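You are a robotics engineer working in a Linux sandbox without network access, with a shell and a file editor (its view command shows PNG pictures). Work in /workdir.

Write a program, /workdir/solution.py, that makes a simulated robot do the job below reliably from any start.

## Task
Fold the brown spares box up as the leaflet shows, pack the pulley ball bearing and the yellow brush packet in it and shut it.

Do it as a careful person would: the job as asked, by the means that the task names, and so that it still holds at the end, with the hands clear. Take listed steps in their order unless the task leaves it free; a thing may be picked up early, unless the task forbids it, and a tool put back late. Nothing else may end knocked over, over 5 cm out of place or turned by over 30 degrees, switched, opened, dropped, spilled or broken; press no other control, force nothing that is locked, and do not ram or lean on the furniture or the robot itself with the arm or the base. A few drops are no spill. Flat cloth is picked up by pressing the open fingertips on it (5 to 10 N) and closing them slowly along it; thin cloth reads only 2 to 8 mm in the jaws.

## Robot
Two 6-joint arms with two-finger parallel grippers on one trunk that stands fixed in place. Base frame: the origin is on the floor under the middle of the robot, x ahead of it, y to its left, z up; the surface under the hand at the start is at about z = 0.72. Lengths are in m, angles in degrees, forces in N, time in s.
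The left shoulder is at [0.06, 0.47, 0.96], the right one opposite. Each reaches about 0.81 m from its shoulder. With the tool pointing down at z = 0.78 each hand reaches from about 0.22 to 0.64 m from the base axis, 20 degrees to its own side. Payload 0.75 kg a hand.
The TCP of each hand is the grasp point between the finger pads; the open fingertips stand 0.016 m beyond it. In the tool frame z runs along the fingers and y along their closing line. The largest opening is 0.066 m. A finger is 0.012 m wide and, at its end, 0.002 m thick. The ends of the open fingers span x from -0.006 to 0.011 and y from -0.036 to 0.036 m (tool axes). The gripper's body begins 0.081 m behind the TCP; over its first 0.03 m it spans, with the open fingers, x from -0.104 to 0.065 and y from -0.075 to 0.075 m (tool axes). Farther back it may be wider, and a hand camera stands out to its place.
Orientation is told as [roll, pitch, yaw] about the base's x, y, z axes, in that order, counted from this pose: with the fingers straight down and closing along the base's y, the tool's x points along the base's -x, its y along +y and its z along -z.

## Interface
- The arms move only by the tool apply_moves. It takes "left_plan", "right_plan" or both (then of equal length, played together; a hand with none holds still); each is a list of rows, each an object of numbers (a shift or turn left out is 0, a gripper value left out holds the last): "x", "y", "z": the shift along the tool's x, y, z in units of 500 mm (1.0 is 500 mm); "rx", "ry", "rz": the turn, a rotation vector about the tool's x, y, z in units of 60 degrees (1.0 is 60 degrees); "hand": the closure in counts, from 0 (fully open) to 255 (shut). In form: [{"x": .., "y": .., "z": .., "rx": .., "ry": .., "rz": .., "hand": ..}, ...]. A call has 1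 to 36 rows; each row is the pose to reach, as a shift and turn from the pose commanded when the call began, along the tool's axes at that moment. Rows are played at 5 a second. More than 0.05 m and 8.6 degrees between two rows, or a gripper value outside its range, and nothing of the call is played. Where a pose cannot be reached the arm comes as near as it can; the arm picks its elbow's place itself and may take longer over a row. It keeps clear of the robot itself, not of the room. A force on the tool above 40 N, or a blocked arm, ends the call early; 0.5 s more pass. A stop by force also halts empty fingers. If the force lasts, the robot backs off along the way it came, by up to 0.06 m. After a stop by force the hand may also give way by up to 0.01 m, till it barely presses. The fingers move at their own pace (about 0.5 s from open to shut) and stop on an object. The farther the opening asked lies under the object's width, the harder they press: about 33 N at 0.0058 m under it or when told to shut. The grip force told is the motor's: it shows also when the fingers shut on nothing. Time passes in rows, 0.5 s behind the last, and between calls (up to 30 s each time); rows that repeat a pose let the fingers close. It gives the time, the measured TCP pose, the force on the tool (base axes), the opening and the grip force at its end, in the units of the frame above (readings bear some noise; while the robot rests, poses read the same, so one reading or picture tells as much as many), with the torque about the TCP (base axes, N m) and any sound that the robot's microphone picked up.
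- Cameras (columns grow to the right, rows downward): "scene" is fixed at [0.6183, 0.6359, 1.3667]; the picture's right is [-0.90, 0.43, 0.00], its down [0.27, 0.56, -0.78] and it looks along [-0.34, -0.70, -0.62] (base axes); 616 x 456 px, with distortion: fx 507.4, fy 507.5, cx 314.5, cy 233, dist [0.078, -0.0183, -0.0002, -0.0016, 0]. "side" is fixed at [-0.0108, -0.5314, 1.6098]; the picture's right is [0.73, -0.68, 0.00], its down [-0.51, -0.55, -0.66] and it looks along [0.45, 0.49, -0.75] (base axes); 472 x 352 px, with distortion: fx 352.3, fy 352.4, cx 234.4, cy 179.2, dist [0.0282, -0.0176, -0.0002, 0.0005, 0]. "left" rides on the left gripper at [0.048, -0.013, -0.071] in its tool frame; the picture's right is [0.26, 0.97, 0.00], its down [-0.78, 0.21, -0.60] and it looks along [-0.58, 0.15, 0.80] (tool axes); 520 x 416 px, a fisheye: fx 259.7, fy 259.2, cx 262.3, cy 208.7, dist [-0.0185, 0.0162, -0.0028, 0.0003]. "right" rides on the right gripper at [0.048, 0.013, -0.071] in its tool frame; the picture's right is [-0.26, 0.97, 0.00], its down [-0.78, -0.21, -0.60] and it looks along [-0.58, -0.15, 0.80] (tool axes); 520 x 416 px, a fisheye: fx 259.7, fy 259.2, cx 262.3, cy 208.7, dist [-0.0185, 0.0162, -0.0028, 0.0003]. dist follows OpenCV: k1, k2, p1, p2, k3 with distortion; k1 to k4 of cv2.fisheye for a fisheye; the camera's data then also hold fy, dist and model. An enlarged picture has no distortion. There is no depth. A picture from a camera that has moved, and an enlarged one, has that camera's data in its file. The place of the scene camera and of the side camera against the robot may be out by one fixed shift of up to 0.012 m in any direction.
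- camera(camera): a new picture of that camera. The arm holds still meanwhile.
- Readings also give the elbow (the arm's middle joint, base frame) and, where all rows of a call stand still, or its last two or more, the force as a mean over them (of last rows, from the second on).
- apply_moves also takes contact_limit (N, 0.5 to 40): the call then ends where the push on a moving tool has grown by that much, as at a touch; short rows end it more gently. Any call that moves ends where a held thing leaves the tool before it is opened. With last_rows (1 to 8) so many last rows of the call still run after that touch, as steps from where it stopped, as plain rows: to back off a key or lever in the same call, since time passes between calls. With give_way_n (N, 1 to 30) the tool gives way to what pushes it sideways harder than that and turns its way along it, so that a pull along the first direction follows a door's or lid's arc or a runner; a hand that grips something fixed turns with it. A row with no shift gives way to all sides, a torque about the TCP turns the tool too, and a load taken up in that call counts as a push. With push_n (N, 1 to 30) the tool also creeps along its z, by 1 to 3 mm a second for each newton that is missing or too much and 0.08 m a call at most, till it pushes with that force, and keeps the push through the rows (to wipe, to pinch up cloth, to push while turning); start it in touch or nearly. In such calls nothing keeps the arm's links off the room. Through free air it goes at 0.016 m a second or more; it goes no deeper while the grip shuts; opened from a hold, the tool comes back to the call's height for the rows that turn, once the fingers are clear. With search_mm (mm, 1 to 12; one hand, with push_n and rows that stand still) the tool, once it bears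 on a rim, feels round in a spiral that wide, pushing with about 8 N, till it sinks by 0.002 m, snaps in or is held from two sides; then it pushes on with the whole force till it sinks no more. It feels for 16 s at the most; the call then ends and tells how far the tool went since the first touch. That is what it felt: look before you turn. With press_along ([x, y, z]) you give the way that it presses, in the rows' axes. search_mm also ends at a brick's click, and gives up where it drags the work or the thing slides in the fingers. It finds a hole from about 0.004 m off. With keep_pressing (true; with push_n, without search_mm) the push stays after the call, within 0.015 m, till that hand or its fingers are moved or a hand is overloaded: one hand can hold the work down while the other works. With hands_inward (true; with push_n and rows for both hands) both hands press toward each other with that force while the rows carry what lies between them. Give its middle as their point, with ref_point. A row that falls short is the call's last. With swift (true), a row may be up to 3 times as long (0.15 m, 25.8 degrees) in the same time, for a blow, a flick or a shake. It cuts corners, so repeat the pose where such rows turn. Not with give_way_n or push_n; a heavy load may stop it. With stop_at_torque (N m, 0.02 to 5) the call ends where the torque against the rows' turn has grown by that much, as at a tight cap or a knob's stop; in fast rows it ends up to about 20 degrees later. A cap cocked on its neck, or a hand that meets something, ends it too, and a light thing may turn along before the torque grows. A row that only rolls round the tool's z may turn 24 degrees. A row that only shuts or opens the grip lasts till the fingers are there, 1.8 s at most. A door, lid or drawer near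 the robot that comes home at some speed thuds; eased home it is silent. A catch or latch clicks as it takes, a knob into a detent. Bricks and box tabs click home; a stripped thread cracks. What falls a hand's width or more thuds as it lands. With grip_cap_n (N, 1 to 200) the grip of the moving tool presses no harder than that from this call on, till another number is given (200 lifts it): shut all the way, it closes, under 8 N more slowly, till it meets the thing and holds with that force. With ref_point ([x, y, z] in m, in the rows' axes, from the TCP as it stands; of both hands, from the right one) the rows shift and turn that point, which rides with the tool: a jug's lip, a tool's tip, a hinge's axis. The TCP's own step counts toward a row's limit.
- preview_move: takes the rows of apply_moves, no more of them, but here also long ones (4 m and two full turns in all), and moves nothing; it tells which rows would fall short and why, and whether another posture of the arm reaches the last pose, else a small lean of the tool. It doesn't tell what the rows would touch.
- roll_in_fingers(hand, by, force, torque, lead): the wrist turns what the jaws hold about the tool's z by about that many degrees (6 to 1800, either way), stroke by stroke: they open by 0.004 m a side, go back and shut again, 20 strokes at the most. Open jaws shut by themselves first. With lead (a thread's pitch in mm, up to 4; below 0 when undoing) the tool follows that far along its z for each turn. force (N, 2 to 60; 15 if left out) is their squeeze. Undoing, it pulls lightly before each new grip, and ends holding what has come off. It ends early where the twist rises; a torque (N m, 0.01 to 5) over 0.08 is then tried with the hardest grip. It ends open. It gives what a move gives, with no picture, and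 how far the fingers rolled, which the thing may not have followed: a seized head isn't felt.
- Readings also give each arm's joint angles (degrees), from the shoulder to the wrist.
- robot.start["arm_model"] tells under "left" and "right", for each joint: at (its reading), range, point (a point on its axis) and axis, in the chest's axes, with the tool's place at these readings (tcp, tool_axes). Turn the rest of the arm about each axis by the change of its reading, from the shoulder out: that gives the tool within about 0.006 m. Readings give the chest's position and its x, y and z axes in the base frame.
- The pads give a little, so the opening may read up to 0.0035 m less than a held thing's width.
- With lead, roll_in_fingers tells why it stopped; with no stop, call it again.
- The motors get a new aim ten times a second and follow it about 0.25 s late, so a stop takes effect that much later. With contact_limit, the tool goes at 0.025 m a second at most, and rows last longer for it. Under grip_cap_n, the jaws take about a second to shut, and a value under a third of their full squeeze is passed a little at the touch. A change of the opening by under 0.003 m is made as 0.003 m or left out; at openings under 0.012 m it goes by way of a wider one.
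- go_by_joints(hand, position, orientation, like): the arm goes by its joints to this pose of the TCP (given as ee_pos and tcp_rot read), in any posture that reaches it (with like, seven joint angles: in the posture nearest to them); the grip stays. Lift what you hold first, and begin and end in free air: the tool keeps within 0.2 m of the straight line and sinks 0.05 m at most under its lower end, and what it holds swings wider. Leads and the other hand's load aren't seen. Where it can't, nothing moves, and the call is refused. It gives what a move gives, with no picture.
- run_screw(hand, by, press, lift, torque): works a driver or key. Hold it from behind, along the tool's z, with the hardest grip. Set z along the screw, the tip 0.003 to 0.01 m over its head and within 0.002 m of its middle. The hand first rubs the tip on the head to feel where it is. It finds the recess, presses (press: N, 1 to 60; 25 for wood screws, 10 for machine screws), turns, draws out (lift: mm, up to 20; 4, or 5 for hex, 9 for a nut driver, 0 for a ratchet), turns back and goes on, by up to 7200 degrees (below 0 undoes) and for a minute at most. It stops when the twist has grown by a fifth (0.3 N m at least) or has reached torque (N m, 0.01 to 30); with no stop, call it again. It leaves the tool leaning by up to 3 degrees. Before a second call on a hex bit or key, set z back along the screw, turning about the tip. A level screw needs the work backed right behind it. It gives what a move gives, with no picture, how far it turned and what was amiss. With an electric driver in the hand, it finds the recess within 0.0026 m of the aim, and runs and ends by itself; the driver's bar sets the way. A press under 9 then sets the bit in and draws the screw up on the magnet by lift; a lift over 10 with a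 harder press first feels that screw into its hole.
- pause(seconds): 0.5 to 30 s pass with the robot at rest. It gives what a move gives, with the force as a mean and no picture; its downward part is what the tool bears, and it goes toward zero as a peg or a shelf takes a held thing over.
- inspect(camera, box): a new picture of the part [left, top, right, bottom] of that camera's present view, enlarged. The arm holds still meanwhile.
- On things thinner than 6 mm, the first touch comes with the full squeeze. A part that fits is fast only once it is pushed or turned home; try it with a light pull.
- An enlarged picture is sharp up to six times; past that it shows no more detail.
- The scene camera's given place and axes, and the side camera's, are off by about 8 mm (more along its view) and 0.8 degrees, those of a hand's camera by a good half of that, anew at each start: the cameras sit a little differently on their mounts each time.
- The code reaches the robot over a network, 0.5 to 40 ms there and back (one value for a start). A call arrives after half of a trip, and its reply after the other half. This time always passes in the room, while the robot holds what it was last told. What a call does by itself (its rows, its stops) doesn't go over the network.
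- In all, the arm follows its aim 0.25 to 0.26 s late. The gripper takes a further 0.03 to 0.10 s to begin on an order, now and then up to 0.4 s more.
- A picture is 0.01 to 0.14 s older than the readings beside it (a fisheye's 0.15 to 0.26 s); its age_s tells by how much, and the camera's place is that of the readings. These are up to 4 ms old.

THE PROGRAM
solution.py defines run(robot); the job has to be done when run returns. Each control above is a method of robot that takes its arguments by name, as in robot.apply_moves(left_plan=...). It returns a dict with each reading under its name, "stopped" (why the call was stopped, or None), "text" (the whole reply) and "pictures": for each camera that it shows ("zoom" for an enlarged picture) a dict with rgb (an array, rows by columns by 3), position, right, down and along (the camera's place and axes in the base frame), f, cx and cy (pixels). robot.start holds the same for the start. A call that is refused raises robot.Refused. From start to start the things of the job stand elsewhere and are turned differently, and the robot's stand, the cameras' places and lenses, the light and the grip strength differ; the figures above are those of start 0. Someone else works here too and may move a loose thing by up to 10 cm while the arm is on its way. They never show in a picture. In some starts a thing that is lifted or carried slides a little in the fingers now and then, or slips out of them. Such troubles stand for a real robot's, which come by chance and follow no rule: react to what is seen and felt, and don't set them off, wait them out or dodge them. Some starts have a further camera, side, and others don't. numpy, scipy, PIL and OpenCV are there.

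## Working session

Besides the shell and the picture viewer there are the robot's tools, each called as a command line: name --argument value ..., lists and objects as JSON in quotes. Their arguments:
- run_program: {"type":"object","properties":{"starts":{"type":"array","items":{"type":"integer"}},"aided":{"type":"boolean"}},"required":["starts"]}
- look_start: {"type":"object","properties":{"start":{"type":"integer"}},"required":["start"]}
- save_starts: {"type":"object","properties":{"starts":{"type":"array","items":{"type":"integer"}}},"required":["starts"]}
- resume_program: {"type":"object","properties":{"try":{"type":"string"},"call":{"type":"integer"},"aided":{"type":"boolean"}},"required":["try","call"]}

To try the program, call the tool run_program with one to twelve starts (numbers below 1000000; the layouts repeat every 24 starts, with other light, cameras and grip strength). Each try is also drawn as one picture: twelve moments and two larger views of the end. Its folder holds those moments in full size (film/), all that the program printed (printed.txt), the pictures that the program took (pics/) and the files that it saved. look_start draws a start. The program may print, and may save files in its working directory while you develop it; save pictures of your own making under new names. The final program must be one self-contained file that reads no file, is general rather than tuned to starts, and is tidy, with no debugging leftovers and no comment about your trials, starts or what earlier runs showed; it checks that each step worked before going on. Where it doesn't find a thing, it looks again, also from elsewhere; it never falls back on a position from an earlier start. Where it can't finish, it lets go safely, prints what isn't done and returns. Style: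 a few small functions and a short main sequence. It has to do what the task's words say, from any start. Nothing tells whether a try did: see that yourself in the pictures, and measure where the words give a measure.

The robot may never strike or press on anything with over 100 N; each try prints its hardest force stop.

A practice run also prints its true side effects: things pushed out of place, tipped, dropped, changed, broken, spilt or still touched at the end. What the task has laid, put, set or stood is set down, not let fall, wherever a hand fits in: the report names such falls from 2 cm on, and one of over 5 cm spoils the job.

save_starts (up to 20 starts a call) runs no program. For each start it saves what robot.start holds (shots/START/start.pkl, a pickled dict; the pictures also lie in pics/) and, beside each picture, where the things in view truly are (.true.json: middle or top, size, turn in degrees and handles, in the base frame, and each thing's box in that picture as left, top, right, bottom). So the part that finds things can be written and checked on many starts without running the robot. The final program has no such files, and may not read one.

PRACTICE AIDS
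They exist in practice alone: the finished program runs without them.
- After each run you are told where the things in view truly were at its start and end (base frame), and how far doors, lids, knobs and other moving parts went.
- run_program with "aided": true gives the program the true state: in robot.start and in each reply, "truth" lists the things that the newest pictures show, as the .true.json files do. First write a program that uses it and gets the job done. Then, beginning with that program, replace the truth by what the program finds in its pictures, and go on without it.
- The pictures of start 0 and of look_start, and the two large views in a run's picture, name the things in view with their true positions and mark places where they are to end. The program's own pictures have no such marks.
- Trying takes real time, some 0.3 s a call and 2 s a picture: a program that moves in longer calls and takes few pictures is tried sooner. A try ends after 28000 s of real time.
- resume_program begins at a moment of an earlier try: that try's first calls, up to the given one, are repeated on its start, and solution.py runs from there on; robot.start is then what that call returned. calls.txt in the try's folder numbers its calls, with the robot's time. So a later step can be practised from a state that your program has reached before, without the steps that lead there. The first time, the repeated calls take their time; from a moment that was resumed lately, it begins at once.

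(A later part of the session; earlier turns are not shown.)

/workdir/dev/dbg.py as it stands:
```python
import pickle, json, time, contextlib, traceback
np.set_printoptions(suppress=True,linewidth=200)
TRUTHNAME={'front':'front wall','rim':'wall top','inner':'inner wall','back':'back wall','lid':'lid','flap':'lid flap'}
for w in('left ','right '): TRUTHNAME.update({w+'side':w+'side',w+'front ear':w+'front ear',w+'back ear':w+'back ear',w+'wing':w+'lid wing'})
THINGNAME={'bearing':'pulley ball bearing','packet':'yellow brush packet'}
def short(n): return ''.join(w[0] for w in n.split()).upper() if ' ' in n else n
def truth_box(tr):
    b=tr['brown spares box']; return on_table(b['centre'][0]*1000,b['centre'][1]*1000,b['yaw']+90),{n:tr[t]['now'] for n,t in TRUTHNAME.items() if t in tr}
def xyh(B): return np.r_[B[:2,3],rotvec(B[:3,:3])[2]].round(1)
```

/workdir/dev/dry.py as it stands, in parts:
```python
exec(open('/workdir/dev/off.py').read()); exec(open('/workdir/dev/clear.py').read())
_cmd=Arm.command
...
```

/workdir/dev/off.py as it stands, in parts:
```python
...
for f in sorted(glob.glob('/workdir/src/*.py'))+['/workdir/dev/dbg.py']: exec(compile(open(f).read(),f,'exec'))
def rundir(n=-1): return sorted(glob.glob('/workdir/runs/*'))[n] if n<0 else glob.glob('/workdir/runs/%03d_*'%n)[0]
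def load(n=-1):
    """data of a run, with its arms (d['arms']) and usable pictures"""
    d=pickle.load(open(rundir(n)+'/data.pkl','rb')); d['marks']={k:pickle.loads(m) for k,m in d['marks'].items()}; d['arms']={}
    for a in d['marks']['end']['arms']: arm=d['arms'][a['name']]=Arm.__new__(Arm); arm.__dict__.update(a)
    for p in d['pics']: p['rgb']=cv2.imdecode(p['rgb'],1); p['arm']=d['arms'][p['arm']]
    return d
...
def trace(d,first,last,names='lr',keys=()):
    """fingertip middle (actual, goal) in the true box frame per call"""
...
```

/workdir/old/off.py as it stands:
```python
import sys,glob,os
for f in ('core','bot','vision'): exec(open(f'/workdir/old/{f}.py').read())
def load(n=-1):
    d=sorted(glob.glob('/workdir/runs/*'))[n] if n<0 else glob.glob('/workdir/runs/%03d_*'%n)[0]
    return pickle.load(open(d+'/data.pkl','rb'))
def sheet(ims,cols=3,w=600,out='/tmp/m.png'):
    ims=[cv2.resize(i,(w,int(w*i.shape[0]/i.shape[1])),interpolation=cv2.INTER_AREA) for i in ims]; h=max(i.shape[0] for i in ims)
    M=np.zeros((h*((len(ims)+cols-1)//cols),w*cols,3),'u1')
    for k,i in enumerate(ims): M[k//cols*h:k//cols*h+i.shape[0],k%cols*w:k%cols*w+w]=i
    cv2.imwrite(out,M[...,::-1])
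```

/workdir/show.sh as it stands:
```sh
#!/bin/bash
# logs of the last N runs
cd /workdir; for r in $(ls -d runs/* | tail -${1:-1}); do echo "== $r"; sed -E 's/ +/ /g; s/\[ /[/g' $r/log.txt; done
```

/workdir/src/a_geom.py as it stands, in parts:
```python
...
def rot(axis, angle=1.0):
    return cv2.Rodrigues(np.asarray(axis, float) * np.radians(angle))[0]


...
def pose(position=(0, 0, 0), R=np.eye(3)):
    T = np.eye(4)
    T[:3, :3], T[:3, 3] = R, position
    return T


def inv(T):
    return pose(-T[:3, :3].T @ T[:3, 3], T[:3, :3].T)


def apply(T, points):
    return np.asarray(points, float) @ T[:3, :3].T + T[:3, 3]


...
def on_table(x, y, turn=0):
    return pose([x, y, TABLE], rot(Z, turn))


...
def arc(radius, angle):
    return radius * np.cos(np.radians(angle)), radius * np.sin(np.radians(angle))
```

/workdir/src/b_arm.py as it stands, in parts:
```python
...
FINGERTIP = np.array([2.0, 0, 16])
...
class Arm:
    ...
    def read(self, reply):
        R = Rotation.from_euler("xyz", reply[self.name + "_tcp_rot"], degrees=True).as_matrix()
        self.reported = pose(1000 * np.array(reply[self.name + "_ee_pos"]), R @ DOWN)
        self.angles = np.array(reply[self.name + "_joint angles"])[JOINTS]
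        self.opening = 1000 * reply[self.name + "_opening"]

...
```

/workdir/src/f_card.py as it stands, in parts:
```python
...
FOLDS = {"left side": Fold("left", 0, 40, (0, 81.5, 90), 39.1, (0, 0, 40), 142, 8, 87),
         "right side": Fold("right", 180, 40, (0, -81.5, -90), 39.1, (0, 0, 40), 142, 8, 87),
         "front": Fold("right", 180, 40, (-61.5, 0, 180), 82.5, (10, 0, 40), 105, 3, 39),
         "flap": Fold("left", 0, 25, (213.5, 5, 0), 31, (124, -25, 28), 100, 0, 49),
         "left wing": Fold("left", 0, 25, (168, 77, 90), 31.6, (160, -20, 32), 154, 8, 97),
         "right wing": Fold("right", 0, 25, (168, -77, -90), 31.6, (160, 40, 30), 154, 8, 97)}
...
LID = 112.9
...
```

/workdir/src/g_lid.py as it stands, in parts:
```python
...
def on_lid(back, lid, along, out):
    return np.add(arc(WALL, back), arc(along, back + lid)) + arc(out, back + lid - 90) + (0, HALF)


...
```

```bash
cd /workdir; ./show.sh 4 | cut -c1-170
```

```text
== runs/057_start1
 #46 spot bearing 2.46 [326. 165. 0.] off [2. 1.] 0
 #46 spot packet 1.09 [424.5 -177.5 -64. ] off [1.5 0.5] 1
 #46 survey [365.3 -22.5 7.4] off [1.3 1.5 0.4] misfit [0.5 0.3 0.4 0.3 0.2 0.4 0.5 0.5 0.4 0.3 0.4 0.4 0.3 0.6]
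STEP 0 set the bearing aside call 46 t=86
 #49 spot bearing 2.28 [326. 165. 0.] off [2. 1.] 0
 #59 spot bearing 2.26 [325. 376. 0.] off [1. 1.] 0
STEP 1 set the packet aside call 59 t=112
 #62 spot packet 1.16 [425.4 -176.2 -64. ] off [2.4 1.8] 1
 #72 spot packet 1.15 [476.2 -254.8 -114. ] off [2.2 2.2] 1
STEP 2 fold up the left side call 72 t=137
 #82 look [317. 10.5 -0.3] off [2. 1.5 -0.3] pur 0.99 
 #93 rub True [51. 31.]
 #105 look [317.7 12.2 -0.4] off [2.7 1.2 -0.4] pur 0.99 LS=82(84) LFE=-4(-5) LBE=-5(-5)
STEP 3 fold up the right side call 105 t=208
 #116 rub True [49. 38.]
 * call 119 stopped stopped in row 14 (right hand): the force on the tool passed its limit at 40 N (the readin
Trouble: stopped in row 14 (right hand): the force on the tool passed its limit at 40 N (the readings are from after the stop); the commanded pose is now the measured one
 #130 look [322.5 15.1 1.7] off [2.5 2.1 -0.3] pur 0.99 RS=8(7) RFE=0(0) RBE=-0(0)
 #141 rub True [51. 30.]
 #153 look [323.5 12.6 2. ] off [2.5 0.6 0. ] pur 0.99 RS=84(84) RFE=-2(-6) RBE=-4(-6)
STEP 4 fold in the left front ear call 153 t=295
 #165 look [386. -3.1 89.7] off [2. 0.9 -0.3] pur 0.99 
 #180 look [386.7 -4.5 90.1] off [1.7 1.5 0.1] pur 0.99 LFE=88(86)
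STEP 5 fold in the left back ear call 180 t=366
 #195 look [388.2 -2.8 90.3] off [1.2 1.2 0.3] pur 0.99 LBE=89(88)
STEP 6 fold in the right front ear call 195 t=407
 #207 look [337.1 21.8 89.5] off [1.1 0.8 0.5] pur 0.99 
 #222 look [337. 20.8 89.2] off [1. 0.8 0.2] pur 0.99 RFE=89(88)
STEP 7 fold in the right back ear call 222 t=470
 #237 look [337.7 22.3 89.3] off [1.7 1.3 0.3] pur 0.99 RBE=89(89)
STEP 8 fold up the front wall call 237 t=512
 #251 rub True [96. 48.]
 #263 look [338.3 22. 89.2] off [1.3 1. 0.2] pur 0.99 front=47(35) rim=3(4) inner=-3(20)
STEP 9 roll the inner wall in call 263 t=563
 * call 269 stopped stopped in row 5 (right hand): the held thing left the tool; the commanded pose is now the
 #289 look [335.1 13.9 90. ] off [1.1 0.9 0. ] pur 0.99 front=49(51) rim=28(14) inner=66(71)
 * call 295 stopped stopped in row 1 (right hand): the force on the tool passed its limit at 45 N (the reading
Trouble: stopped in row 1 (right hand): the force on the tool passed its limit at 45 N (the readings are from after the stop); the commanded pose is now the measured one
 #306 look [335.8 13.5 90.2] off [1.8 1.5 0.2] pur 0.99 front=40(40) rim=22(20) inner=70(71)
 * call 312 stopped stopped in row 3 (right hand): the force on the tool passed its limit at 48 N (the reading
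Trouble: stopped in row 3 (right hand): the force on the tool passed its limit at 48 N (the readings are from after the stop); the commanded pose is now the measured one
 #323 look [336.6 13.4 90.4] off [1.6 1.4 0.4] pur 0.99 front=40(40) rim=23(20) inner=70(71)
 * call 329 stopped stopped in row 2 (right hand): the force on the tool passed its limit at 46 N (the reading
Trouble: stopped in row 2 (right hand): the force on the tool passed its limit at 46 N (the readings are from after the stop); the commanded pose is now the measured one
 #340 look [337.2 12.8 90.6] off [1.2 1.8 -0.4] pur 0.99 front=40(40) rim=23(20) inner=69(71)
 * call 346 stopped stopped in row 2 (right hand): the force on the tool passed its limit at 52 N (the reading
Trouble: stopped in row 2 (right hand): the force on the tool passed its limit at 52 N (the readings are from after the stop); the commanded pose is now the measured one
 #357 look [337.6 12.6 91.3] off [1.6 1.6 0.3] pur 0.99 front=41(40) rim=24(20) inner=71(71)
Not done: roll the inner wall in, fold up the flap, fold up the right wing, fold up the left wing, pack the bearing, pack the packet, raise the lid, shut the lid
calls 358 sim 754 real 875 cpu 19 19:47:26
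END front=40 rim=20 inner=71 back=-0 lid=0 flap=0 LS=84 LFE=89 LBE=88 LW=0 RS=85 RFE=89 RBE=89 RW=0
== runs/057_start14
Trouble: the flat blank is not to be seen
Trouble: the flat blank is not to be seen
Not done: set the bearing aside, set the packet aside, fold up the left side, fold up the right side, fold in the left front ear, fold in the left back ear, fold in the r
calls 99 sim 182 real 187 cpu 5 19:36:00
END front=-0 rim=-0 inner=0 back=-0 lid=-0 flap=0 LS=0 LFE=-0 LBE=0 LW=0 RS=0 RFE=-0 RBE=0 RW=0
== runs/057_start21
 #46 spot bearing 2.61 [309.3 269.3 0. ] off [-1.7 4.3] 0
 #46 spot packet 1.09 [555.3 -230.8 78. ] off [6.3 5.2] 1
 #46 survey [378.7 73.8 29.4] off [1.7 4.8 0.4] misfit [0.7 0.5 0.3 0.5 0.3 0.4 0.2 0.3 0.3 0.3 0.4]
STEP 0 set the bearing aside call 46 t=87
 #49 spot bearing 2.48 [309. 270. 0.] off [-2. 5.] 0
 #59 spot bearing 2.34 [309. 377. 0.] off [-2. 5.] 0
STEP 1 set the packet aside call 59 t=110
STEP 2 fold up the left side call 59 t=110
 #69 look [321.7 12.2 1.8] off [2.7 4.2 0.8] pur 0.99 
 #80 rub True [51. 36.]
 * call 83 stopped stopped in row 14 (left hand): the force on the tool passed its limit at 41 N (the reading
Trouble: stopped in row 14 (left hand): the force on the tool passed its limit at 41 N (the readings are from after the stop); the commanded pose is now the measured one
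 #94 look [327.1 8.3 -0.1] off [3.1 4.3 0.9] pur 0.99 LS=8(10) LFE=-0(0) LBE=1(1)
 #105 rub True [51. 30.]
 #117 look [328.1 10.1 -0.2] off [3.1 5.1 0.8] pur 0.99 LS=83(85) LFE=-4(-8) LBE=-8(-9)
STEP 3 fold up the right side call 117 t=219
 #128 rub True [51. 33.]
 #140 look [329.8 9.8 -0.1] off [2.8 4.8 0.9] pur 0.99 RS=84(86) RFE=0(-12) RBE=-11(-12) LFE=-4(-8)
STEP 4 fold in the left front ear call 140 t=268
 #153 look [386.6 -3.1 89.5] off [2.6 5.9 0.5] pur 0.98 RFE=-0(-12)
 #168 look [386.9 -3.6 89.5] off [2.9 5.4 0.5] pur 0.98 LFE=89(89) RFE=-0(-12)
STEP 5 fold in the left back ear call 168 t=339
 #183 look [387.9 -2.1 89.6] off [2.9 4.9 0.6] pur 0.99 LBE=89(87) RFE=-0(-12)
STEP 6 fold in the right front ear call 183 t=380
 #195 look [334.7 22.4 90.5] off [2.7 4.4 0.5] pur 0.99 RFE=-0(-12)
 #210 look [335.2 22.1 90.5] off [2.2 5.1 0.5] pur 0.99 RFE=87(90)
STEP 7 fold in the right back ear call 210 t=445
 #225 look [336.1 22.9 90.5] off [2.1 4.9 0.5] pur 0.99 RBE=89(86)
STEP 8 fold up the front wall call 225 t=487
 #244 rub True [94. 52.]
 #256 look [336.7 23.1 90.4] off [2.7 5.1 0.4] pur 0.98 front=8(0) rim=7(10) inner=7(32)
 #263 rub False [94. 18.]
 #268 rub False [93. 19.]
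 #273 rub False [93. 18.]
Trouble: the edge of the front does not come up
 #282 look [331.5 28.2 89.4] off [2.5 5.2 0.4] pur 0.99 front=1(1) rim=24(11) inner=15(32) RBE=89(84)
 #289 rub False [95. 18.]
 #294 rub False [95. 17.]
 #299 rub False [95. 18.]
Trouble: the edge of the front does not come up
 * call 300 stopped stopped in row 1 (left hand): the force on the tool passed its limit at 40 N (the readings
While backing off: stopped in row 1 (left hand): the force on the tool passed its limit at 40 N (the readings are from after the stop); the commanded pose is now the meas
 #310 look [330.2 28.1 89. ] off [2.2 5.1 1. ] pur 0.99 front=1(1) rim=24(11) inner=16(32) RBE=89(84)
 #317 rub False [93. 19.]
 #322 rub False [96. 18.]
 #327 rub False [95. 17.]
Trouble: the edge of the front does not come up
 #336 look [324.6 32.8 88.4] off [2.6 4.8 0.4] pur 0.99 front=1(1) rim=22(11) inner=19(32) RBE=89(83) RFE=85(89)
 #343 rub False [94. 17.]
 #348 rub False [95. 18.]
 #353 rub False [94. 19.]
Trouble: the edge of the front does not come up
 #362 look [318.5 38.7 88. ] off [2.5 4.7 0. ] pur 0.99 front=1(1) rim=22(11) inner=18(32) RBE=89(82) RFE=84(89)
Not done: fold up the front wall, roll the inner wall in, fold up the flap, fold up the right wing, fold up the left wing, pack the bearing, pack the packet, raise the li
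calls 363 sim 716 real 878 cpu 17 19:47:10
END front=1 rim=11 inner=32 back=0 lid=-0 flap=-0 LS=85 LFE=89 LBE=87 LW=0 RS=86 RFE=89 RBE=82 RW=0
== runs/057_start3
 #46 spot bearing 2.55 [389. 183. 0.] off [-4. 0.] 0
 #46 spot packet 1.11 [413.2 -233.7 -56. ] off [-2.8 -0.7] -1
 #46 survey [320.7 -34. -1.8] off [-3.3 -1. 0.2] misfit [0.4 0.3 0.5 0.2 0.2 0.4 0.4 0.4 0.3 0.4 0.4 0.8]
STEP 0 set the bearing aside call 46 t=85
 #49 spot bearing 2.20 [390. 183. 0.] off [-3. 0.] 0
 #59 spot bearing 2.30 [453. 361. 0.] off [-2. 1.] 0
STEP 1 set the packet aside call 59 t=112
 #62 spot packet 1.20 [413.4 -234.3 -54. ] off [-2.6 -1.3] 1
 #72 spot packet 1.13 [428.8 -279.7 -54.5] off [-3.2 -0.7] 2
STEP 2 fold up the left side call 72 t=136
 #82 look [320.7 12.9 -1.7] off [-3.3 -1.1 0.3] pur 0.99 
 #93 rub True [51. 37.]
 * call 96 stopped stopped in row 14 (left hand): the force on the tool passed its limit at 40 N (the reading
Trouble: stopped in row 14 (left hand): the force on the tool passed its limit at 40 N (the readings are from after the stop); the commanded pose is now the measured one
 #107 look [325.4 8.8 -3.9] off [-3.6 -0.2 0.1] pur 0.99 LS=13(12) LFE=-4(0) LBE=5(0)
 #118 rub True [50. 26.]
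 #130 look [326.8 8.3 -3.9] off [-2.2 -1.7 0.1] pur 0.99 LS=82(86) LFE=-12(-12) LBE=7(-12)
STEP 3 fold up the right side call 130 t=244
 #142 rub True [52. 45.]
 #154 look [327.2 8.9 -4.1] off [-2.8 -0.1 -0.1] pur 0.99 RS=84(86) RFE=-4(-12) RBE=-11(-12) LBE=7(-12)
STEP 4 fold in the left front ear call 154 t=293
 #166 look [385. -1. 89.7] off [-3. -1. -0.3] pur 0.99 RFE=-4(-12) LBE=7(-12)
 #181 look [385.4 -1.2 89.6] off [-2.6 -1.2 -0.4] pur 0.99 LFE=89(90) RFE=-5(-12) LBE=7(-12)
STEP 5 fold in the left back ear call 181 t=356
 #196 look [386.2 0.3 89.9] off [-2.8 -0.7 -0.1] pur 0.99 LBE=89(88) RFE=-5(-12)
STEP 6 fold in the right front ear call 196 t=397
 #208 look [334.3 19.5 89.6] off [-2.7 -1.5 -0.4] pur 0.99 RFE=-7(-12)
 #223 look [336.8 17.5 89.8] off [-3.2 -0.5 -0.2] pur 0.99 RFE=89(88)
STEP 7 fold in the right back ear call 223 t=461
 #238 look [336.8 18.5 90.4] off [-3.2 -1.5 0.4] pur 0.99 RBE=89(86)
STEP 8 fold up the front wall call 238 t=502
 #255 rub True [95. 40.]
 #267 look [338.1 18.4 90.3] off [-2.9 -0.6 0.3] pur 0.99 front=46(36) rim=2(19) inner=-6(2)
STEP 9 roll the inner wall in call 267 t=555
 * call 274 stopped stopped in row 3 (right hand): the held thing left the tool; the commanded pose is now the
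 * call 281 heard click, click
 #291 look [342.1 17.3 90.8] off [-2.9 -0.7 -0.2] pur 0.99 front=87(89) rim=80(80) inner=99(99)
STEP 10 fold up the flap call 291 t=603
 #303 look [334.4 -24.2 84.7] off [-3.6 -1.2 -0.3] pur 0.99 RS=85(90)
 #315 rub True [43. 31.]
 #326 look [335.3 -24. 85.1] off [-2.7 -1. 0.1] pur 0.99 flap=46(47)
STEP 11 fold up the right wing call 326 t=663
 #338 look [273.5 83.5 -11.9] off [-2.5 -0.5 0.1] pur 0.99 
 #351 rub True [43. 43.]
 #363 look [272.8 82. -11.7] off [-3.2 -1. 0.3] pur 0.99 RW=96(98)
STEP 12 fold up the left wing call 363 t=743
 #374 rub True [45. 41.]
 #386 look [273.7 82.4 -11.9] off [-2.3 -0.6 0.1] pur 0.99 LW=97(97)
STEP 13 pack the bearing call 386 t=790
 #389 spot bearing 2.47 [452.7 360.7 0. ] off [-2.3 0.7] 0
 #401 look [272.9 86.8 -10.9] off [-2.1 -0.2 0.1] pur 0.98 RW=94(98)
 #404 spot bearing 2.45 [285.3 112.7 0. ] off [-2.7 -0.3] 0
STEP 14 pack the packet call 404 t=822
 #407 spot packet 1.12 [429.5 -282.2 -56. ] off [-2.5 -3.2] 0
 #419 look [273. 87. -10.9] off [-2. 0. 0.1] pur 0.98 RW=94(98)
 #422 spot packet 1.23 [273.3 62.3 -54.5] off [-2.7 0.3] -0
STEP 15 raise the lid call 422 t=857
 #434 look [306.7 6.4 79.5] off [-2.3 0.4 -0.5] pur 0.98 
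 #452 look [303.4 4.4 76. ] off [-2.6 1.4 0. ] pur 0.99 back=27(38) lid=31(16) LBE=84(89)
STEP 16 shut the lid call 452 t=923
 #497 look [308.6 0.4 -105.2] off [-2.4 0.4 -180.2] pur 0.99 back=87(52) lid=92(52) flap=86(14) front=53(89) rim=80(94) inner=99(85) LBE=84(88) RS=85(90)
The box is folded, packed and shut.
calls 498 sim 998 real 1138 cpu 29 19:51:49
END front=89 rim=94 inner=85 back=52 lid=52 flap=14 LS=90 LFE=90 LBE=88 LW=96 RS=90 RFE=90 RBE=89 RW=98
```

```bash
cd /workdir; python - <<'E'
s=open('dev/off.py').read()
s=s.replace("if n<0 else glob.glob('/workdir/runs/%03d_*'%n)[0]","if isinstance(n,int) else glob.glob('/workdir/runs/%s*'%n)[0]")
s=s.replace("'/workdir/runs/%s*'%n)[0]","'/workdir/runs/%s'%n)[0]")
open('dev/off.py','w').write(s)
E
cat > /tmp/a.py <<'E'
exec(open('/workdir/dev/off.py').read())
for r,a,b,nm,k in (('057_start3',88,97,'l','left side'),('057_start3',113,124,'l','left side'),('057_start1',112,120,'r','right side'),('057_start21',76,84,'l','left side')):
    d=load(r); print(r); trace(d,a,b,nm,[k])
E
python /tmp/a.py; sed -n 95,97p runs/057_start3/calls.txt | cut -c1-300
```

```text
057_start3
88 l [ -5 100   8] [-4 99 10] F [ 0 12 -9] op41 [324  14  -2] tilt 0 [2]
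89 l [-5 99 11] [-4 99 14] F [  6   8 -10] op42 [324  14  -2] tilt 0 [6]
90 l [-4 98 15] [-4 98 18] F [  4  10 -11] op42 [324  14  -2] tilt 0 [13]
91 l [-5 97 19] [-4 96 22] F [ 1 14 -7] op42 [324  14  -2] tilt 0 [20]
92 l [-26  63  35] [-4 94 26] F [-1 -1 -7] op40 [324  14  -2] tilt 0 [6]
93 l [ -2 112  42] [ -4 112  43] F [ 8 -8 -6] op40 [324  14  -2] tilt 0 [6]
94 l [ -5 114  34] [ -4 112  38] F [ 2 -2  3] op50 [324  14  -2] tilt 0 [6]
95 l [ -4 105  19] [ -4 103  22] F [-5  6  6] op50 [324  14  -2] tilt 0 [6]
96 l [ 1 95 39] [-10  42  37] F [ 3 -2  0] op50 [329  10  -4] tilt 0 [15]
97 l [ 0 94 39] [ 1 95 39] F [ 3 -1 -1] op66 [329  10  -4] tilt 0 [12]
057_start3
113 l [-4 96  9] [-4 97 10] F [ 1 12 -6] op41 [329  10  -4] tilt 0 [16]
114 l [-5 94 13] [-4 96 14] F [ 1 11 -6] op41 [329  10  -4] tilt 0 [22]
115 l [-5 93 17] [-4 95 18] F [ 1 11 -7] op41 [329  10  -4] tilt 0 [29]
116 l [-6 91 20] [-4 93 22] F [ 2 10 -7] op41 [329  10  -4] tilt 0 [35]
117 l [-7 87 24] [-4 92 26] F [ 3  8 -6] op41 [329  10  -4] tilt 0 [46]
118 l [ -3 110  31] [ -4 112  32] F [ 9 -8 -7] op40 [329  10  -4] tilt 0 [22]
119 l [ -4 113  35] [ -4 112  38] F [ 2 -1  4] op50 [329  10  -4] tilt 0 [22]
120 l [ -5 104  20] [ -4 103  22] F [-6  4  6] op50 [329  10  -4] tilt 0 [22]
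121 l [-6 40 37] [-4 38 37] F [-10  16  18] op50 [329  10  -4] tilt 0 [142]
122 l [-6 38 35] [-4 38 37] F [-6 10 10] op50 [329  10  -4] tilt 0 [146]
123 l [ -5 120  86] [ -4 120  86] F [ 8 -5 -7] op50 [329  10  -4] tilt 0 [86]
124 l [ -5 120  86] [ -4 120  86] F [ 8 -5 -7] op50 [329  10  -4] tilt 0 [86]
057_start1
112 r [ -1 -97  10] [  1 -97  14] F [  3  -9 -10] op42 [316  10   0] tilt 0 [7]
113 r [ -2 -96  14] [  1 -96  18] F [  2 -10  -9] op42 [316  10   0] tilt 0 [13]
114 r [ -1 -95  19] [  1 -94  22] F [ -1 -15  -9] op42 [316  10   0] tilt 0 [20]
115 r [-19 -63  37] [  1 -92  25] F [-1 -2 -6] op40 [316  10   0] tilt 0 [4]
116 r [   2 -109   43] [   1 -111   44] F [ 8  9 -6] op40 [316  10   0] tilt 0 [4]
117 r [   0 -112   35] [   1 -111   38] F [0 2 4] op50 [316  10   0] tilt 0 [4]
118 r [   1 -104   18] [   1 -102   22] F [-4 -5  6] op50 [316  10   0] tilt 0 [4]
119 r [  6 -93  36] [ -5 -40  37] F [-1 -1  0] op50 [321  13   2] tilt 0 [7]
120 r [  6 -93  36] [  6 -93  36] F [1 1 0] op66 [321  13   2] tilt 0 [7]
057_start21
76 l [  1 105  11] [  1 104  14] F [  4   8 -10] op42 [319   8   1] tilt 0 [8]
77 l [  1 105  14] [  1 103  18] F [  2  12 -10] op42 [319   8   1] tilt 0 [13]
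78 l [  1 102  21] [  1 101  22] F [ 0 15 -7] op42 [319   8   1] tilt 0 [23]
79 l [-18  72  35] [ 1 99 25] F [ 1 -1 -6] op40 [319   8   1] tilt 0 [7]
80 l [  0 116  41] [  1 116  42] F [ 6 -7 -6] op40 [319   9   1] tilt 0 [7]
81 l [ -1 119  35] [  1 117  38] F [ 0 -2  3] op50 [319   9   1] tilt 0 [7]
82 l [  2 109  20] [  1 108  22] F [-4  5  6] op50 [319   9   1] tilt 0 [7]
83 l [ 5 99 39] [-4 48 37] F [ 2 -2  0] op50 [324   4  -1] tilt 0 [10]
84 l [ 4 99 39] [ 5 99 39] F [ 1 -1 -1] op66 [324   4  -1] tilt 0 [10]
95 181.1 s apply_moves
96 184.4 s apply_moves
97 185.5 s apply_moves
```

```bash
cd /workdir; cat >> dev/off.py <<'E'
def rubs(d,name,first,last):
    """polar tip of the outer finger about the true crease"""
    f=FOLDS[name]; a=d['arms'][f.worker]; out=[]
    keys=[name] if name!='front' else ['front','rim','inner']
    for e in d['log']:
        if first<=e['n']<=last and 'left_opening' in e and 'truth' in e:
            a.read(e); F=on_table(*e['truth'][0])@pose([*f.crease[:2],0],rot(Z,f.crease[2]))
            t=apply(inv(F)@a.pose,FINGERTIP+(1 if f.spin==0 else -1)*a.opening/2*Y); fo=F[:3,:3].T@e[a.name+'_force']
            out.append('%d:(%.0f,%.1f)F%.0f,%.0f|%s'%(e['n'],t[0],t[2],fo[0],fo[2],'/'.join('%.0f'%e['truth'][1][k] for k in keys)))
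    print(name,' '.join(out))
E
cat > /tmp/a.py <<'E'
exec(open('/workdir/dev/off.py').read())
for r,L in (('057_start3',[('left side',86,93),('right side',134,142),('flap',307,315),('right wing',342,351),('left wing',367,374),('front',242,259)]),('057_start1',[('left side',86,93),('right side',109,116),('right side',134,141),('front',241,255)]),('057_start21',[('left side',73,80),('left side',98,105),('right side',121,128),('front',229,248)])):
    d=load(r); print(r)
    for n,a,b in L: rubs(d,n,a,b)
E
python /tmp/a.py
```

```text
057_start3
left side 86:(41,0.8)F4,13|0 87:(38,0.5)F16,9|0 88:(38,2.5)F12,-9|2 89:(38,5.2)F8,-10|6 90:(37,9.4)F10,-11|13 91:(36,13.7)F14,-7|20 92:(1,29.5)F-1,-7|6 93:(50,36.8)F-8,-6|6
right side 134:(45,0.7)F5,13|0 135:(41,1.3)F20,9|0 136:(41,1.9)F10,-8|1 137:(41,6.1)F8,-10|7 138:(41,8.9)F10,-10|12 139:(39,15.0)F10,-8|21 140:(36,21.7)F18,-2|32 141:(18,38.0)F8,3|68 142:(53,45.3)F-8,-7|31
flap 307:(34,0.2)F5,15|-0 308:(30,0.5)F16,12|-0 309:(30,1.0)F9,-8|1 310:(30,4.1)F12,-9|7 311:(29,7.5)F13,-11|13 312:(28,11.7)F15,-10|21 313:(26,16.5)F17,-5|31 314:(21,22.6)F16,4|46 315:(42,31.2)F-5,-6|22
right wing 342:(35,0.9)F1,12|0 343:(33,0.8)F20,9|0 344:(33,2.4)F5,-6|2 345:(33,2.8)F10,-8|3 346:(33,4.0)F9,-10|6 347:(32,7.4)F11,-10|11 348:(32,9.0)F2,-10|15 349:(31,12.1)F17,-8|21 350:(-16,36.3)F-6,-4|27 351:(42,43.4)F-14,-5|27
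left wing 367:(35,0.6)F5,10|0 368:(30,0.2)F16,8|0 369:(30,0.9)F12,-6|2 370:(30,3.5)F11,-10|6 371:(29,6.9)F14,-10|11 372:(29,11.1)F16,-8|20 373:(-35,33.9)F-0,0|42 374:(44,40.6)F-6,-6|40
front 242:(87,1.2)F6,10|0/0/-0 243:(85,0.7)F19,9|0/0/-0 244:(85,4.2)F0,-8|2/0/-0 245:(84,8.6)F5,-8|4/2/1 246:(84,12.4)F12,-8|4/4/4 247:(83,17.5)F14,-5|4/8/7 248:(79,24.1)F14,-2|2/15/15 249:(70,34.7)F15,4|-0/37/16 250:(63,39.3)F10,2|-0/48/16 251:(63,40.8)F7,2|2/49/14 252:(64,41.9)F8,2|5/45/12 253:(57,39.5)F7,2|0/22/2 254:(59,32.3)F8,2|0/22/2 255:(96,40.3)F-8,-6|0/22/2 256:(97,20.4)F-2,4|0/22/2 257:(87,5.2)F4,6|0/22/2 258:(-18,72.7)F9,4|84/39/9 259:(-18,72.3)F6,3|85/37/9
057_start1
left side 86:(43,-0.4)F6,11|0 87:(39,-0.2)F15,15|-0 88:(39,0.6)F13,-8|1 89:(39,2.6)F12,-12|4 90:(38,8.0)F9,-10|11 91:(36,15.2)F16,-8|23 92:(32,22.5)F18,-3|35 93:(52,31.0)F-8,-5|14
right side 109:(42,0.0)F9,16|0 110:(36,0.6)F18,9|-0 111:(36,1.7)F9,-8|2 112:(35,4.9)F9,-10|7 113:(35,8.5)F10,-9|13 114:(33,13.6)F15,-9|20 115:(0,30.5)F2,-6|4 116:(47,37.9)F-9,-6|4
right side 134:(41,0.3)F7,14|7 135:(36,0.2)F14,8|7 136:(35,2.5)F12,-7|10 137:(34,5.8)F11,-8|15 138:(33,10.7)F11,-8|23 139:(30,15.7)F13,-6|32 140:(24,22.8)F10,-4|46 141:(49,30.4)F-9,-6|23
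front 241:(86,0.7)F10,14|0/1/0 242:(81,0.3)F19,12|0/0/-0 243:(80,2.7)F10,-9|1/0/-0 244:(80,6.2)F9,-9|3/1/0 245:(79,12.0)F14,-8|4/5/4 246:(78,17.2)F17,-6|4/8/8 247:(74,23.9)F18,-1|-0/19/18 248:(58,36.7)F9,2|-0/18/50 249:(57,38.4)F9,-0|1/17/53 250:(48,40.2)F7,0|1/4/24 251:(95,47.6)F-9,-5|1/4/24 252:(95,19.9)F-2,4|1/4/24 253:(85,3.9)F5,5|1/4/24 254:(-20,72.0)F10,4|82/13/39 255:(-21,72.4)F8,4|84/12/37
057_start21
left side 73:(46,0.1)F5,14|0 74:(43,0.2)F17,11|0 75:(43,0.8)F6,-9|0 76:(43,5.6)F8,-10|8 77:(43,8.6)F12,-10|13 78:(41,15.5)F15,-7|23 79:(9,28.9)F-1,-6|7 80:(54,36.3)F-7,-6|7
left side 98:(46,-0.5)F3,12|10 99:(42,0.2)F15,7|10 100:(41,3.1)F8,-6|14 101:(41,5.7)F8,-7|19 102:(38,11.3)F11,-7|27 103:(37,13.8)F10,-8|31 104:(32,21.3)F7,-6|45 105:(55,29.7)F-7,-7|21
right side 121:(38,2.6)F8,18|0 122:(35,2.1)F16,5|0 123:(34,3.9)F8,-9|3 124:(34,8.2)F7,-10|9 125:(34,11.1)F10,-11|13 126:(31,18.8)F16,-6|25 127:(27,24.6)F16,-2|36 128:(46,33.3)F-8,-5|14
front 229:(81,2.3)F8,19|0/1/-0 230:(78,2.2)F19,8|0/0/-0 231:(78,4.3)F10,-10|1/0/-0 232:(78,9.0)F9,-9|4/2/1 233:(77,14.1)F15,-8|4/5/4 234:(75,20.0)F15,-6|2/11/11 235:(72,25.8)F16,-3|0/19/15 236:(65,32.7)F15,2|-0/26/24 237:(59,37.5)F11,0|-0/26/35 238:(60,39.4)F9,-0|2/25/34 239:(59,40.1)F11,1|3/25/34 240:(58,39.5)F13,5|1/25/37 241:(61,36.3)F18,13|-0/22/37 242:(51,40.4)F12,12|-0/22/53 243:(42,42.0)F10,11|-0/22/68 244:(89,51.7)F-8,-5|-0/10/32 245:(91,19.9)F-2,3|-0/10/32 246:(81,5.7)F5,5|-0/10/32 247:(-26,72.3)F7,4|0/10/32 248:(-27,71.9)F6,2|0/10/32
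```

```bash
cd /workdir; cat > /tmp/a.py <<'E'
exec(open('/workdir/dev/off.py').read())
for r,a,b in (('057_start3',267,288),('057_start1',263,296)):
    d=load(r); print(r); trace(d,a,b,'r',['front','rim','inner','left front ear','right front ear'])
E
python /tmp/a.py
```

```text
057_start3
268 r [-174    2   97] [-172    2  100] F [0 1 3] op50 [341  19  90] tilt 0 [36, 19, 2, 89, 89]
269 r [-173    2   97] [-171    2  100] F [-1  0  3] op50 [341  18  90] tilt 0 [36, 19, 2, 89, 89]
270 r [-173    1   40] [-171    2   40] F [ 1 -1  3] op50 [341  18  90] tilt 0 [36, 19, 2, 89, 89]
271 r [-50   6  26] [-53   4  21] F [0 0 6] op50 [342  18  90] tilt 0 [91, 98, 17, 94, 94]
272 r [-51   6  23] [-53   4  21] F [3 0 8] op50 [342  18  90] tilt 0 [91, 98, 21, 93, 94]
273 r [-47   6  22] [-45   4  19] F [-16  11   8] op37 [342  18  90] tilt 0 [91, 98, 25, 93, 93]
274 r [-52   3  18] [-49   5  13] F [-2  2  2] op30 [343  18  91] tilt 0 [91, 98, 42, 93, 93]
275 r [-51   1  16] [-49   5  13] F [ 3 -3  4] op28 [343  18  91] tilt 0 [90, 97, 46, 92, 92]
276 r [-53   1  15] [-52   6  10] F [ 6 -6  4] op22 [343  18  91] tilt 0 [91, 98, 56, 91, 91]
277 r [-55   1  15] [-55   7   8] F [ 7 -6 -1] op20 [344  18  91] tilt 0 [89, 96, 61, 89, 89]
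278 r [-57   1  15] [-57   7   8] F [ 8 -8 -3] op18 [344  18  91] tilt 0 [89, 87, 74, 89, 89]
279 r [-61   1  15] [-58   7   8] F [-16   9   7] op8 [344  19  91] tilt 0 [90, 72, 108, 90, 90]
280 r [-61   1  14] [-58   7   8] F [ 7 -7 -1] op8 [344  19  91] tilt 0 [90, 76, 105, 90, 90]
281 r [-62   0  14] [-58   7   8] F [-17   9   7] op8 [344  19  91] tilt 0 [90, 81, 100, 90, 90]
282 r [-56   5  13] [-58   7   8] F [-8  6  4] op30 [344  19  91] tilt 0 [89, 80, 99, 90, 90]
283 r [-54   6  62] [-57   8  58] F [ 4 -2 -7] op30 [345  18  91] tilt 0 [89, 80, 99, 90, 90]
284 r [-54   6  63] [-57   8  58] F [ 5 -4 -6] op30 [345  18  91] tilt 0 [89, 80, 99, 90, 90]
285 r [-63  13  96] [-57   8  58] F [ 3 -1 -7] op30 [345  18  91] tilt 0 [89, 80, 99, 90, 90]
286 r [-63  13 118] [-63  13 119] F [ 2 -1 -6] op30 [345  18  91] tilt 0 [89, 80, 99, 90, 90]
287 r [-83  37 174] [-83  36 174] F [12 -9 -2] op66 [345  18  91] tilt 0 [89, 80, 99, 90, 90]
288 r [-84  37 175] [-83  36 174] F [11 -7 -2] op66 [345  18  91] tilt 0 [89, 80, 99, 90, 90]
057_start1
264 r [-170   -2   98] [-171   -2  100] F [ 1 -1  2] op50 [337  21  89] tilt 0 [35, 4, 20, 88, 88]
265 r [-169   -2   98] [-170   -2  100] F [ 2 -1  4] op50 [337  20  89] tilt 0 [35, 4, 20, 88, 88]
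266 r [-171    0   37] [-170   -2   40] F [1 0 3] op50 [337  20  89] tilt 0 [35, 4, 20, 88, 88]
267 r [-45   0  32] [-52  -1  21] F [ 3 -1 12] op50 [337  20  89] tilt 0 [92, 42, 69, 102, 104]
268 r [-50   0  21] [-52  -1  21] F [ 4 -3  7] op50 [337  20  89] tilt 0 [91, 50, 80, 94, 96]
269 r [-46   1  19] [-44   0  19] F [ 7 -4  1] op37 [338  20  89] tilt 0 [84, 28, 85, 88, 89]
270 r [-44   0  21] [-44   0  19] F [-15   8   2] op37 [338  20  89] tilt 1 [86, 28, 83, 89, 89]
271 r [-47  -1  17] [-48   1  13] F [2 0 7] op32 [339  20  89] tilt 0 [81, 11, 110, 88, 89]
272 r [-48  -2  17] [-51   1  10] F [13 -7  1] op32 [339  20  89] tilt 0 [81, 8, 113, 88, 88]
273 r [-48  -1  17] [-54   1   8] F [15 -8 -5] op32 [339  20  89] tilt 0 [81, 8, 113, 88, 88]
274 r [-48  -1  17] [-56   1   8] F [ 19 -10  -5] op32 [339  20  89] tilt 0 [80, 8, 113, 88, 88]
275 r [-50  -1  16] [-56   1   8] F [-11   6   4] op31 [339  20  89] tilt 0 [78, 6, 117, 88, 88]
276 r [-50  -1  16] [-56   1   8] F [13 -8 -4] op31 [339  20  89] tilt 0 [77, 8, 117, 88, 88]
277 r [-51  -1  16] [-56   1   8] F [-14   9   5] op31 [339  20  89] tilt 0 [76, 7, 119, 92, 92]
278 r [-52  -1  15] [-56   1   8] F [14 -7 -3] op31 [339  20  89] tilt 0 [77, 8, 118, 88, 88]
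279 r [-51  -1  15] [-56   1   8] F [-14   9   5] op30 [339  20  89] tilt 0 [77, 6, 120, 94, 94]
280 r [-51  -2  15] [-56   1   8] F [-12   7   6] op30 [339  20  89] tilt 0 [77, 6, 120, 93, 93]
281 r [-50  -1  63] [-54   0  58] F [ 3 -1 -6] op30 [338  18  89] tilt 5 [74, 6, 119, 89, 89]
282 r [-50   0  63] [-54   1  58] F [ 4 -2 -8] op30 [339  18  89] tilt 5 [74, 6, 119, 89, 89]
283 r [-48  -1  95] [-40  -6  58] F [ 0  0 -7] op30 [332   5  89] tilt 8 [74, 6, 119, 89, 89]
284 r [-55   3 120] [-56   2 119] F [ 0  0 -7] op30 [334  13  90] tilt 0 [51, 14, 71, 89, 89]
285 r [-73  24 175] [-74  23 174] F [10 -7 -3] op66 [334  13  90] tilt 0 [51, 14, 71, 89, 89]
286 r [-73  24 175] [-74  23 174] F [10 -7 -3] op66 [334  13  90] tilt 0 [51, 14, 71, 89, 89]
288 r [-73  24 175] [-74  23 174] F [ 9 -6 -3] op66 [334  13  90] tilt 0 [51, 14, 71, 89, 89]
290 r [-171    0   97] [-171   -1  100] F [1 0 3] op50 [334  13  90] tilt 0 [51, 14, 71, 89, 89]
291 r [-170    0   97] [-170   -1  100] F [1 1 2] op50 [334  12  90] tilt 0 [51, 14, 71, 89, 89]
292 r [-171   -2   39] [-170   -1   40] F [ 3 -1  3] op50 [334  12  90] tilt 0 [51, 14, 71, 89, 89]
293 r [-42   7  40] [-52  -1  21] F [ 1  4 28] op51 [334  12  90] tilt 0 [48, 31, 96, 90, 90]
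294 r [-43   7  40] [-52  -1  21] F [ 0  4 34] op51 [334  12  90] tilt 0 [47, 34, 93, 90, 90]
295 r [-46   8  39] [-44   0  19] F [-5  4  2] op47 [335  12  90] tilt 0 [44, 34, 94, 93, 93]
296 r [-45   8  40] [-46   7  39] F [2 0 0] op66 [334  12  90] tilt 0 [35, 26, 92, 89, 89]
```

```bash
cd /workdir; cat >> dev/off.py <<'E'
def lidtrace(d,first,last):
    """fingertips about the true back crease: left upper, left lower, right middle; and the flap's root and edge"""
    L,R=d['arms']['left'],d['arms']['right']
    for e in d['log']:
        if first<=e['n']<=last and 'left_opening' in e:
            L.read(e); R.read(e); F=on_table(*e['truth'][0])@pose([61.5,0,0]); a=e['truth'][1]; b,l,f=a['back'],a['lid'],a['flap']
            t=lambda T,k,o: apply(inv(F)@T,FINGERTIP+k*o/2*Y)[::2].round().astype(int)
            root=on_lid(b,l,LID,0)
            print(e['n'],'Lup',t(L.pose,-1,L.opening),'Llo',t(L.pose,1,L.opening),t(e['goal']['left'][0],1,L.opening),'F',(F[:3,:3].T@e['left_force'])[::2].round().astype(int),'R',t(R.pose,0,0),t(e['goal']['right'][0],0,0),'F',(F[:3,:3].T@e['right_force'])[::2].round().astype(int),'| %.0f %.0f %.0f'%(b,l,f),root.round().astype(int),(root+arc(31,b+l+f)).round().astype(int),e['truth'][0].round().astype(int),'t',e['truth'][2])
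E
cat > /tmp/a.py <<'E'
exec(open('/workdir/dev/off.py').read())
d=load('057_start3'); lidtrace(d,436,493)
E
python /tmp/a.py | sed -E 's/ +/ /g; s/\[ /[/g'
```

```text
436 Lup [141 108] Llo [190 68] [189 71] F [0 4] R [-90 30] [-92 27] F [-4 11] | 0 -0 47 [152 2] [173 25] [309 6 80] t 0
437 Lup [141 108] Llo [190 68] [189 71] F [-1 3] R [-89 30] [-92 27] F [-7 10] | 0 -0 47 [152 2] [173 24] [308 6 80] t 0
438 Lup [141 108] Llo [190 68] [189 71] F [0 4] R [-89 29] [-92 27] F [-2 20] | 0 -0 47 [152 2] [173 25] [308 6 80] t 0
439 Lup [111 46] Llo [160 5] [159 9] F [3 5] R [-88 30] [-92 27] F [-2 19] | 0 -0 47 [152 2] [173 25] [308 6 80] t 0
440 Lup [-81 190] Llo [-30 147] [-51 140] F [6 4] R [-89 29] [-92 27] F [-3 20] | 76 34 48 [-31 145] [-60 157] [309 6 80] t 0
441 Lup [-101 183] Llo [-51 140] [-51 140] F [8 2] R [-89 29] [-92 27] F [-5 21] | 83 36 48 [-51 138] [-81 145] [309 6 80] t 0
442 Lup [-102 182] Llo [-52 140] [-51 140] F [7 2] R [-88 30] [-92 27] F [-5 21] | 84 36 48 [-52 138] [-82 145] [309 6 80] t 0
443 Lup [79 162] Llo [129 120] [130 119] F [-4 -5] R [-88 30] [-92 27] F [-4 20] | 40 16 48 [93 120] [86 150] [309 6 80] t 0
444 Lup [78 162] Llo [129 120] [129 119] F [-3 -6] R [-88 30] [-93 27] F [-1 8] | 40 16 48 [93 120] [86 150] [310 7 80] t 0
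445 Lup [78 162] Llo [129 120] [130 119] F [-3 -3] R [-87 30] [-90 27] F [-3 7] | 38 16 48 [97 117] [90 148] [308 7 78] t 0
446 Lup [83 162] Llo [133 120] [134 119] F [-2 -4] R [-122 70] [-121 73] F [7 -7] | 38 16 48 [97 117] [91 147] [306 3 76] t 0
447 Lup [83 206] Llo [134 164] [134 163] F [0 -8] R [-122 185] [-121 186] F [1 -6] | 38 16 48 [97 117] [91 147] [306 3 76] t 0
448 Lup [40 185] Llo [104 185] [104 186] F [6 -1] R [-151 185] [-152 186] F [-11 -2] | 38 16 48 [97 117] [91 147] [306 3 76] t 0
449 Lup [40 185] Llo [104 185] [104 186] F [7 0] R [-151 185] [-152 186] F [-11 -2] | 38 16 48 [97 117] [91 147] [306 3 76] t 0
451 Lup [40 185] Llo [104 185] [104 186] F [6 -1] R [-151 185] [-152 186] F [-10 -1] | 38 16 48 [97 117] [91 147] [306 3 76] t 0
453 Lup [143 127] Llo [193 85] [191 88] F [1 3] R [-90 75] [-91 77] F [1 4] | 38 16 48 [97 117] [91 147] [306 3 76] t 0
454 Lup [143 127] Llo [193 85] [191 88] F [0 3] R [-89 30] [-91 27] F [-6 10] | 38 16 48 [97 117] [91 147] [306 3 76] t 0
455 Lup [143 127] Llo [193 84] [191 88] F [1 4] R [-88 30] [-92 27] F [-3 9] | 38 16 48 [98 116] [93 146] [307 3 77] t 0
456 Lup [142 127] Llo [193 84] [190 88] F [0 4] R [-87 29] [-91 27] F [-1 17] | 38 16 48 [98 116] [93 146] [308 3 76] t 0
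457 Lup [78 57] Llo [129 14] [128 17] F [3 5] R [-87 29] [-91 27] F [-2 15] | 39 16 48 [95 119] [88 149] [308 3 76] t 0
458 Lup [55 73] Llo [105 31] [112 28] F [1 -6] R [-87 30] [-91 27] F [-4 14] | 49 18 48 [70 135] [58 163] [308 3 76] t 0
459 Lup [1 93] Llo [51 51] [58 50] F [2 -7] R [-88 29] [-91 27] F [-4 19] | 78 23 48 [-13 151] [-39 167] [308 3 76] t 0
460 Lup [-25 87] Llo [26 45] [29 47] F [7 4] R [-88 29] [-91 27] F [-3 15] | 91 29 48 [-57 139] [-87 145] [307 3 76] t 0
461 Lup [-30 86] Llo [21 44] [23 47] F [8 5] R [-89 29] [-92 27] F [-4 16] | 91 35 48 [-66 133] [-97 136] [307 3 77] t 0
462 Lup [-36 81] Llo [15 39] [16 42] F [8 5] R [-89 29] [-92 27] F [-5 20] | 91 42 48 [-77 123] [-108 123] [307 3 77] t 0
463 Lup [-37 82] Llo [14 39] [16 42] F [6 5] R [-88 30] [-93 27] F [-3 9] | 91 43 48 [-78 122] [-109 122] [308 3 77] t 0
464 Lup [-36 82] Llo [15 40] [18 42] F [6 4] R [-86 29] [-89 27] F [-5 7] | 91 42 48 [-76 124] [-107 124] [307 1 76] t 0
465 Lup [-32 82] Llo [19 40] [22 42] F [5 4] R [-122 71] [-122 73] F [8 -8] | 91 39 47 [-72 128] [-103 129] [306 -3 75] t 0
466 Lup [-37 77] Llo [13 35] [16 37] F [6 7] R [-122 70] [-122 73] F [8 -8] | 91 46 47 [-83 118] [-113 116] [306 -3 75] t 0
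467 Lup [-42 72] Llo [8 29] [11 31] F [5 6] R [-122 71] [-122 73] F [8 -8] | 91 54 47 [-93 105] [-123 98] [306 -3 75] t 0
468 Lup [-42 71] Llo [8 29] [11 31] F [5 6] R [-159 118] [-161 119] F [8 -6] | 91 55 47 [-94 104] [-124 97] [306 -3 75] t 0
469 Lup [-42 71] Llo [8 28] [11 31] F [4 5] R [-121 117] [-121 118] F [-7 2] | 91 55 47 [-94 104] [-124 97] [306 -3 75] t 0
470 Lup [-41 70] Llo [7 25] [10 27] F [-1 4] R [-111 96] [-110 98] F [-9 6] | 87 60 61 [-93 101] [-120 87] [306 -4 75] t 0
471 Lup [-45 67] Llo [4 23] [9 27] F [2 -6] R [-111 86] [-112 89] F [-1 4] | 84 69 59 [-97 90] [-123 74] [306 -3 75] t 0
472 Lup [-45 67] Llo [5 24] [9 27] F [-2 -6] R [-112 85] [-112 89] F [0 3] | 85 69 58 [-98 89] [-124 73] [306 -3 75] t 0
473 Lup [-49 64] Llo [3 24] [5 27] F [2 -6] R [-117 71] [-116 75] F [-4 5] | 84 77 58 [-103 77] [-127 58] [306 2 75] t 0
474 Lup [-52 61] Llo [3 24] [2 27] F [6 -5] R [-117 61] [-116 63] F [-12 9] | 85 80 75 [-105 70] [-121 43] [308 4 75] t 0
475 Lup [-53 58] Llo [3 24] [-1 27] F [12 0] R [-115 61] [-117 56] F [-21 18] | 85 80 78 [-105 71] [-120 43] [310 7 75] t 0
476 Lup [-54 58] Llo [3 24] [-2 27] F [14 1] R [-116 61] [-118 56] F [-25 19] | 85 80 78 [-105 71] [-120 43] [310 8 75] t 0
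477 Lup [-54 57] Llo [3 25] [-4 27] F [21 10] R [-116 60] [-120 52] F [-26 24] | 85 80 78 [-105 70] [-119 43] [312 9 75] t 0
478 Lup [-55 58] Llo [2 25] [-4 27] F [21 9] R [-116 60] [-120 52] F [-24 21] | 85 80 78 [-105 70] [-119 42] [312 9 75] t 0
479 Lup [-55 57] Llo [3 27] [-4 27] F [25 15] R [-116 60] [-121 49] F [-20 23] | 85 80 77 [-106 70] [-120 42] [312 9 75] t 0
480 Lup [-56 57] Llo [2 28] [-4 27] F [26 16] R [-116 60] [-121 49] F [-20 21] | 85 80 77 [-106 70] [-120 42] [312 9 75] t 0
481 Lup [-60 49] Llo [1 24] [2 27] F [5 6] R [-145 79] [-145 79] F [9 -8] | 90 83 46 [-113 53] [-137 33] [310 4 75] t 0
482 Lup [-60 45] Llo [3 24] [2 27] F [10 12] R [-145 79] [-145 79] F [8 -8] | 91 86 23 [-113 47] [-142 36] [310 4 75] t 0
483 Lup [-60 43] Llo [3 26] [3 27] F [11 16] R [-145 79] [-144 79] F [7 -7] | 91 88 -2 [-113 43] [-144 44] [310 3 75] t 0
484 Lup [-61 43] Llo [4 29] [3 27] F [13 22] R [-144 80] [-144 79] F [7 -7] | 91 88 -3 [-113 43] [-144 45] [311 2 75] t 0
485 Lup [-61 44] Llo [3 30] [3 27] F [11 21] R [-144 80] [-144 79] F [6 -6] | 91 88 -3 [-113 43] [-144 45] [311 2 75] t 0
486 Lup [-49 103] Llo [15 89] [14 90] F [0 -7] R [-142 80] [-142 79] F [6 -5] | 72 63 13 [-68 118] [-95 134] [311 0 75] t 0
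487 Lup [-49 126] Llo [15 112] [14 112] F [0 -7] R [-140 122] [-142 122] F [2 -6] | 67 61 13 [-54 127] [-78 146] [311 0 75] t 0
488 Lup [8 175] Llo [72 175] [71 174] F [-8 -2] R [-181 173] [-183 174] F [-9 -1] | 52 52 14 [-5 142] [-19 169] [311 0 75] t 0
489 Lup [8 175] Llo [72 175] [71 174] F [-8 -3] R [-182 173] [-183 174] F [-10 -2] | 52 52 14 [-5 142] [-19 169] [311 0 75] t 0
491 Lup [9 175] Llo [72 175] [71 174] F [-7 -3] R [-181 174] [-183 174] F [-9 0] | 52 52 14 [-5 142] [-19 169] [311 0 75] t 0
493 Lup [54 235] Llo [117 235] [117 234] F [-7 1] R [-244 234] [-244 234] F [10 0] | 52 52 14 [-5 142] [-19 169] [311 0 75] t 0
```

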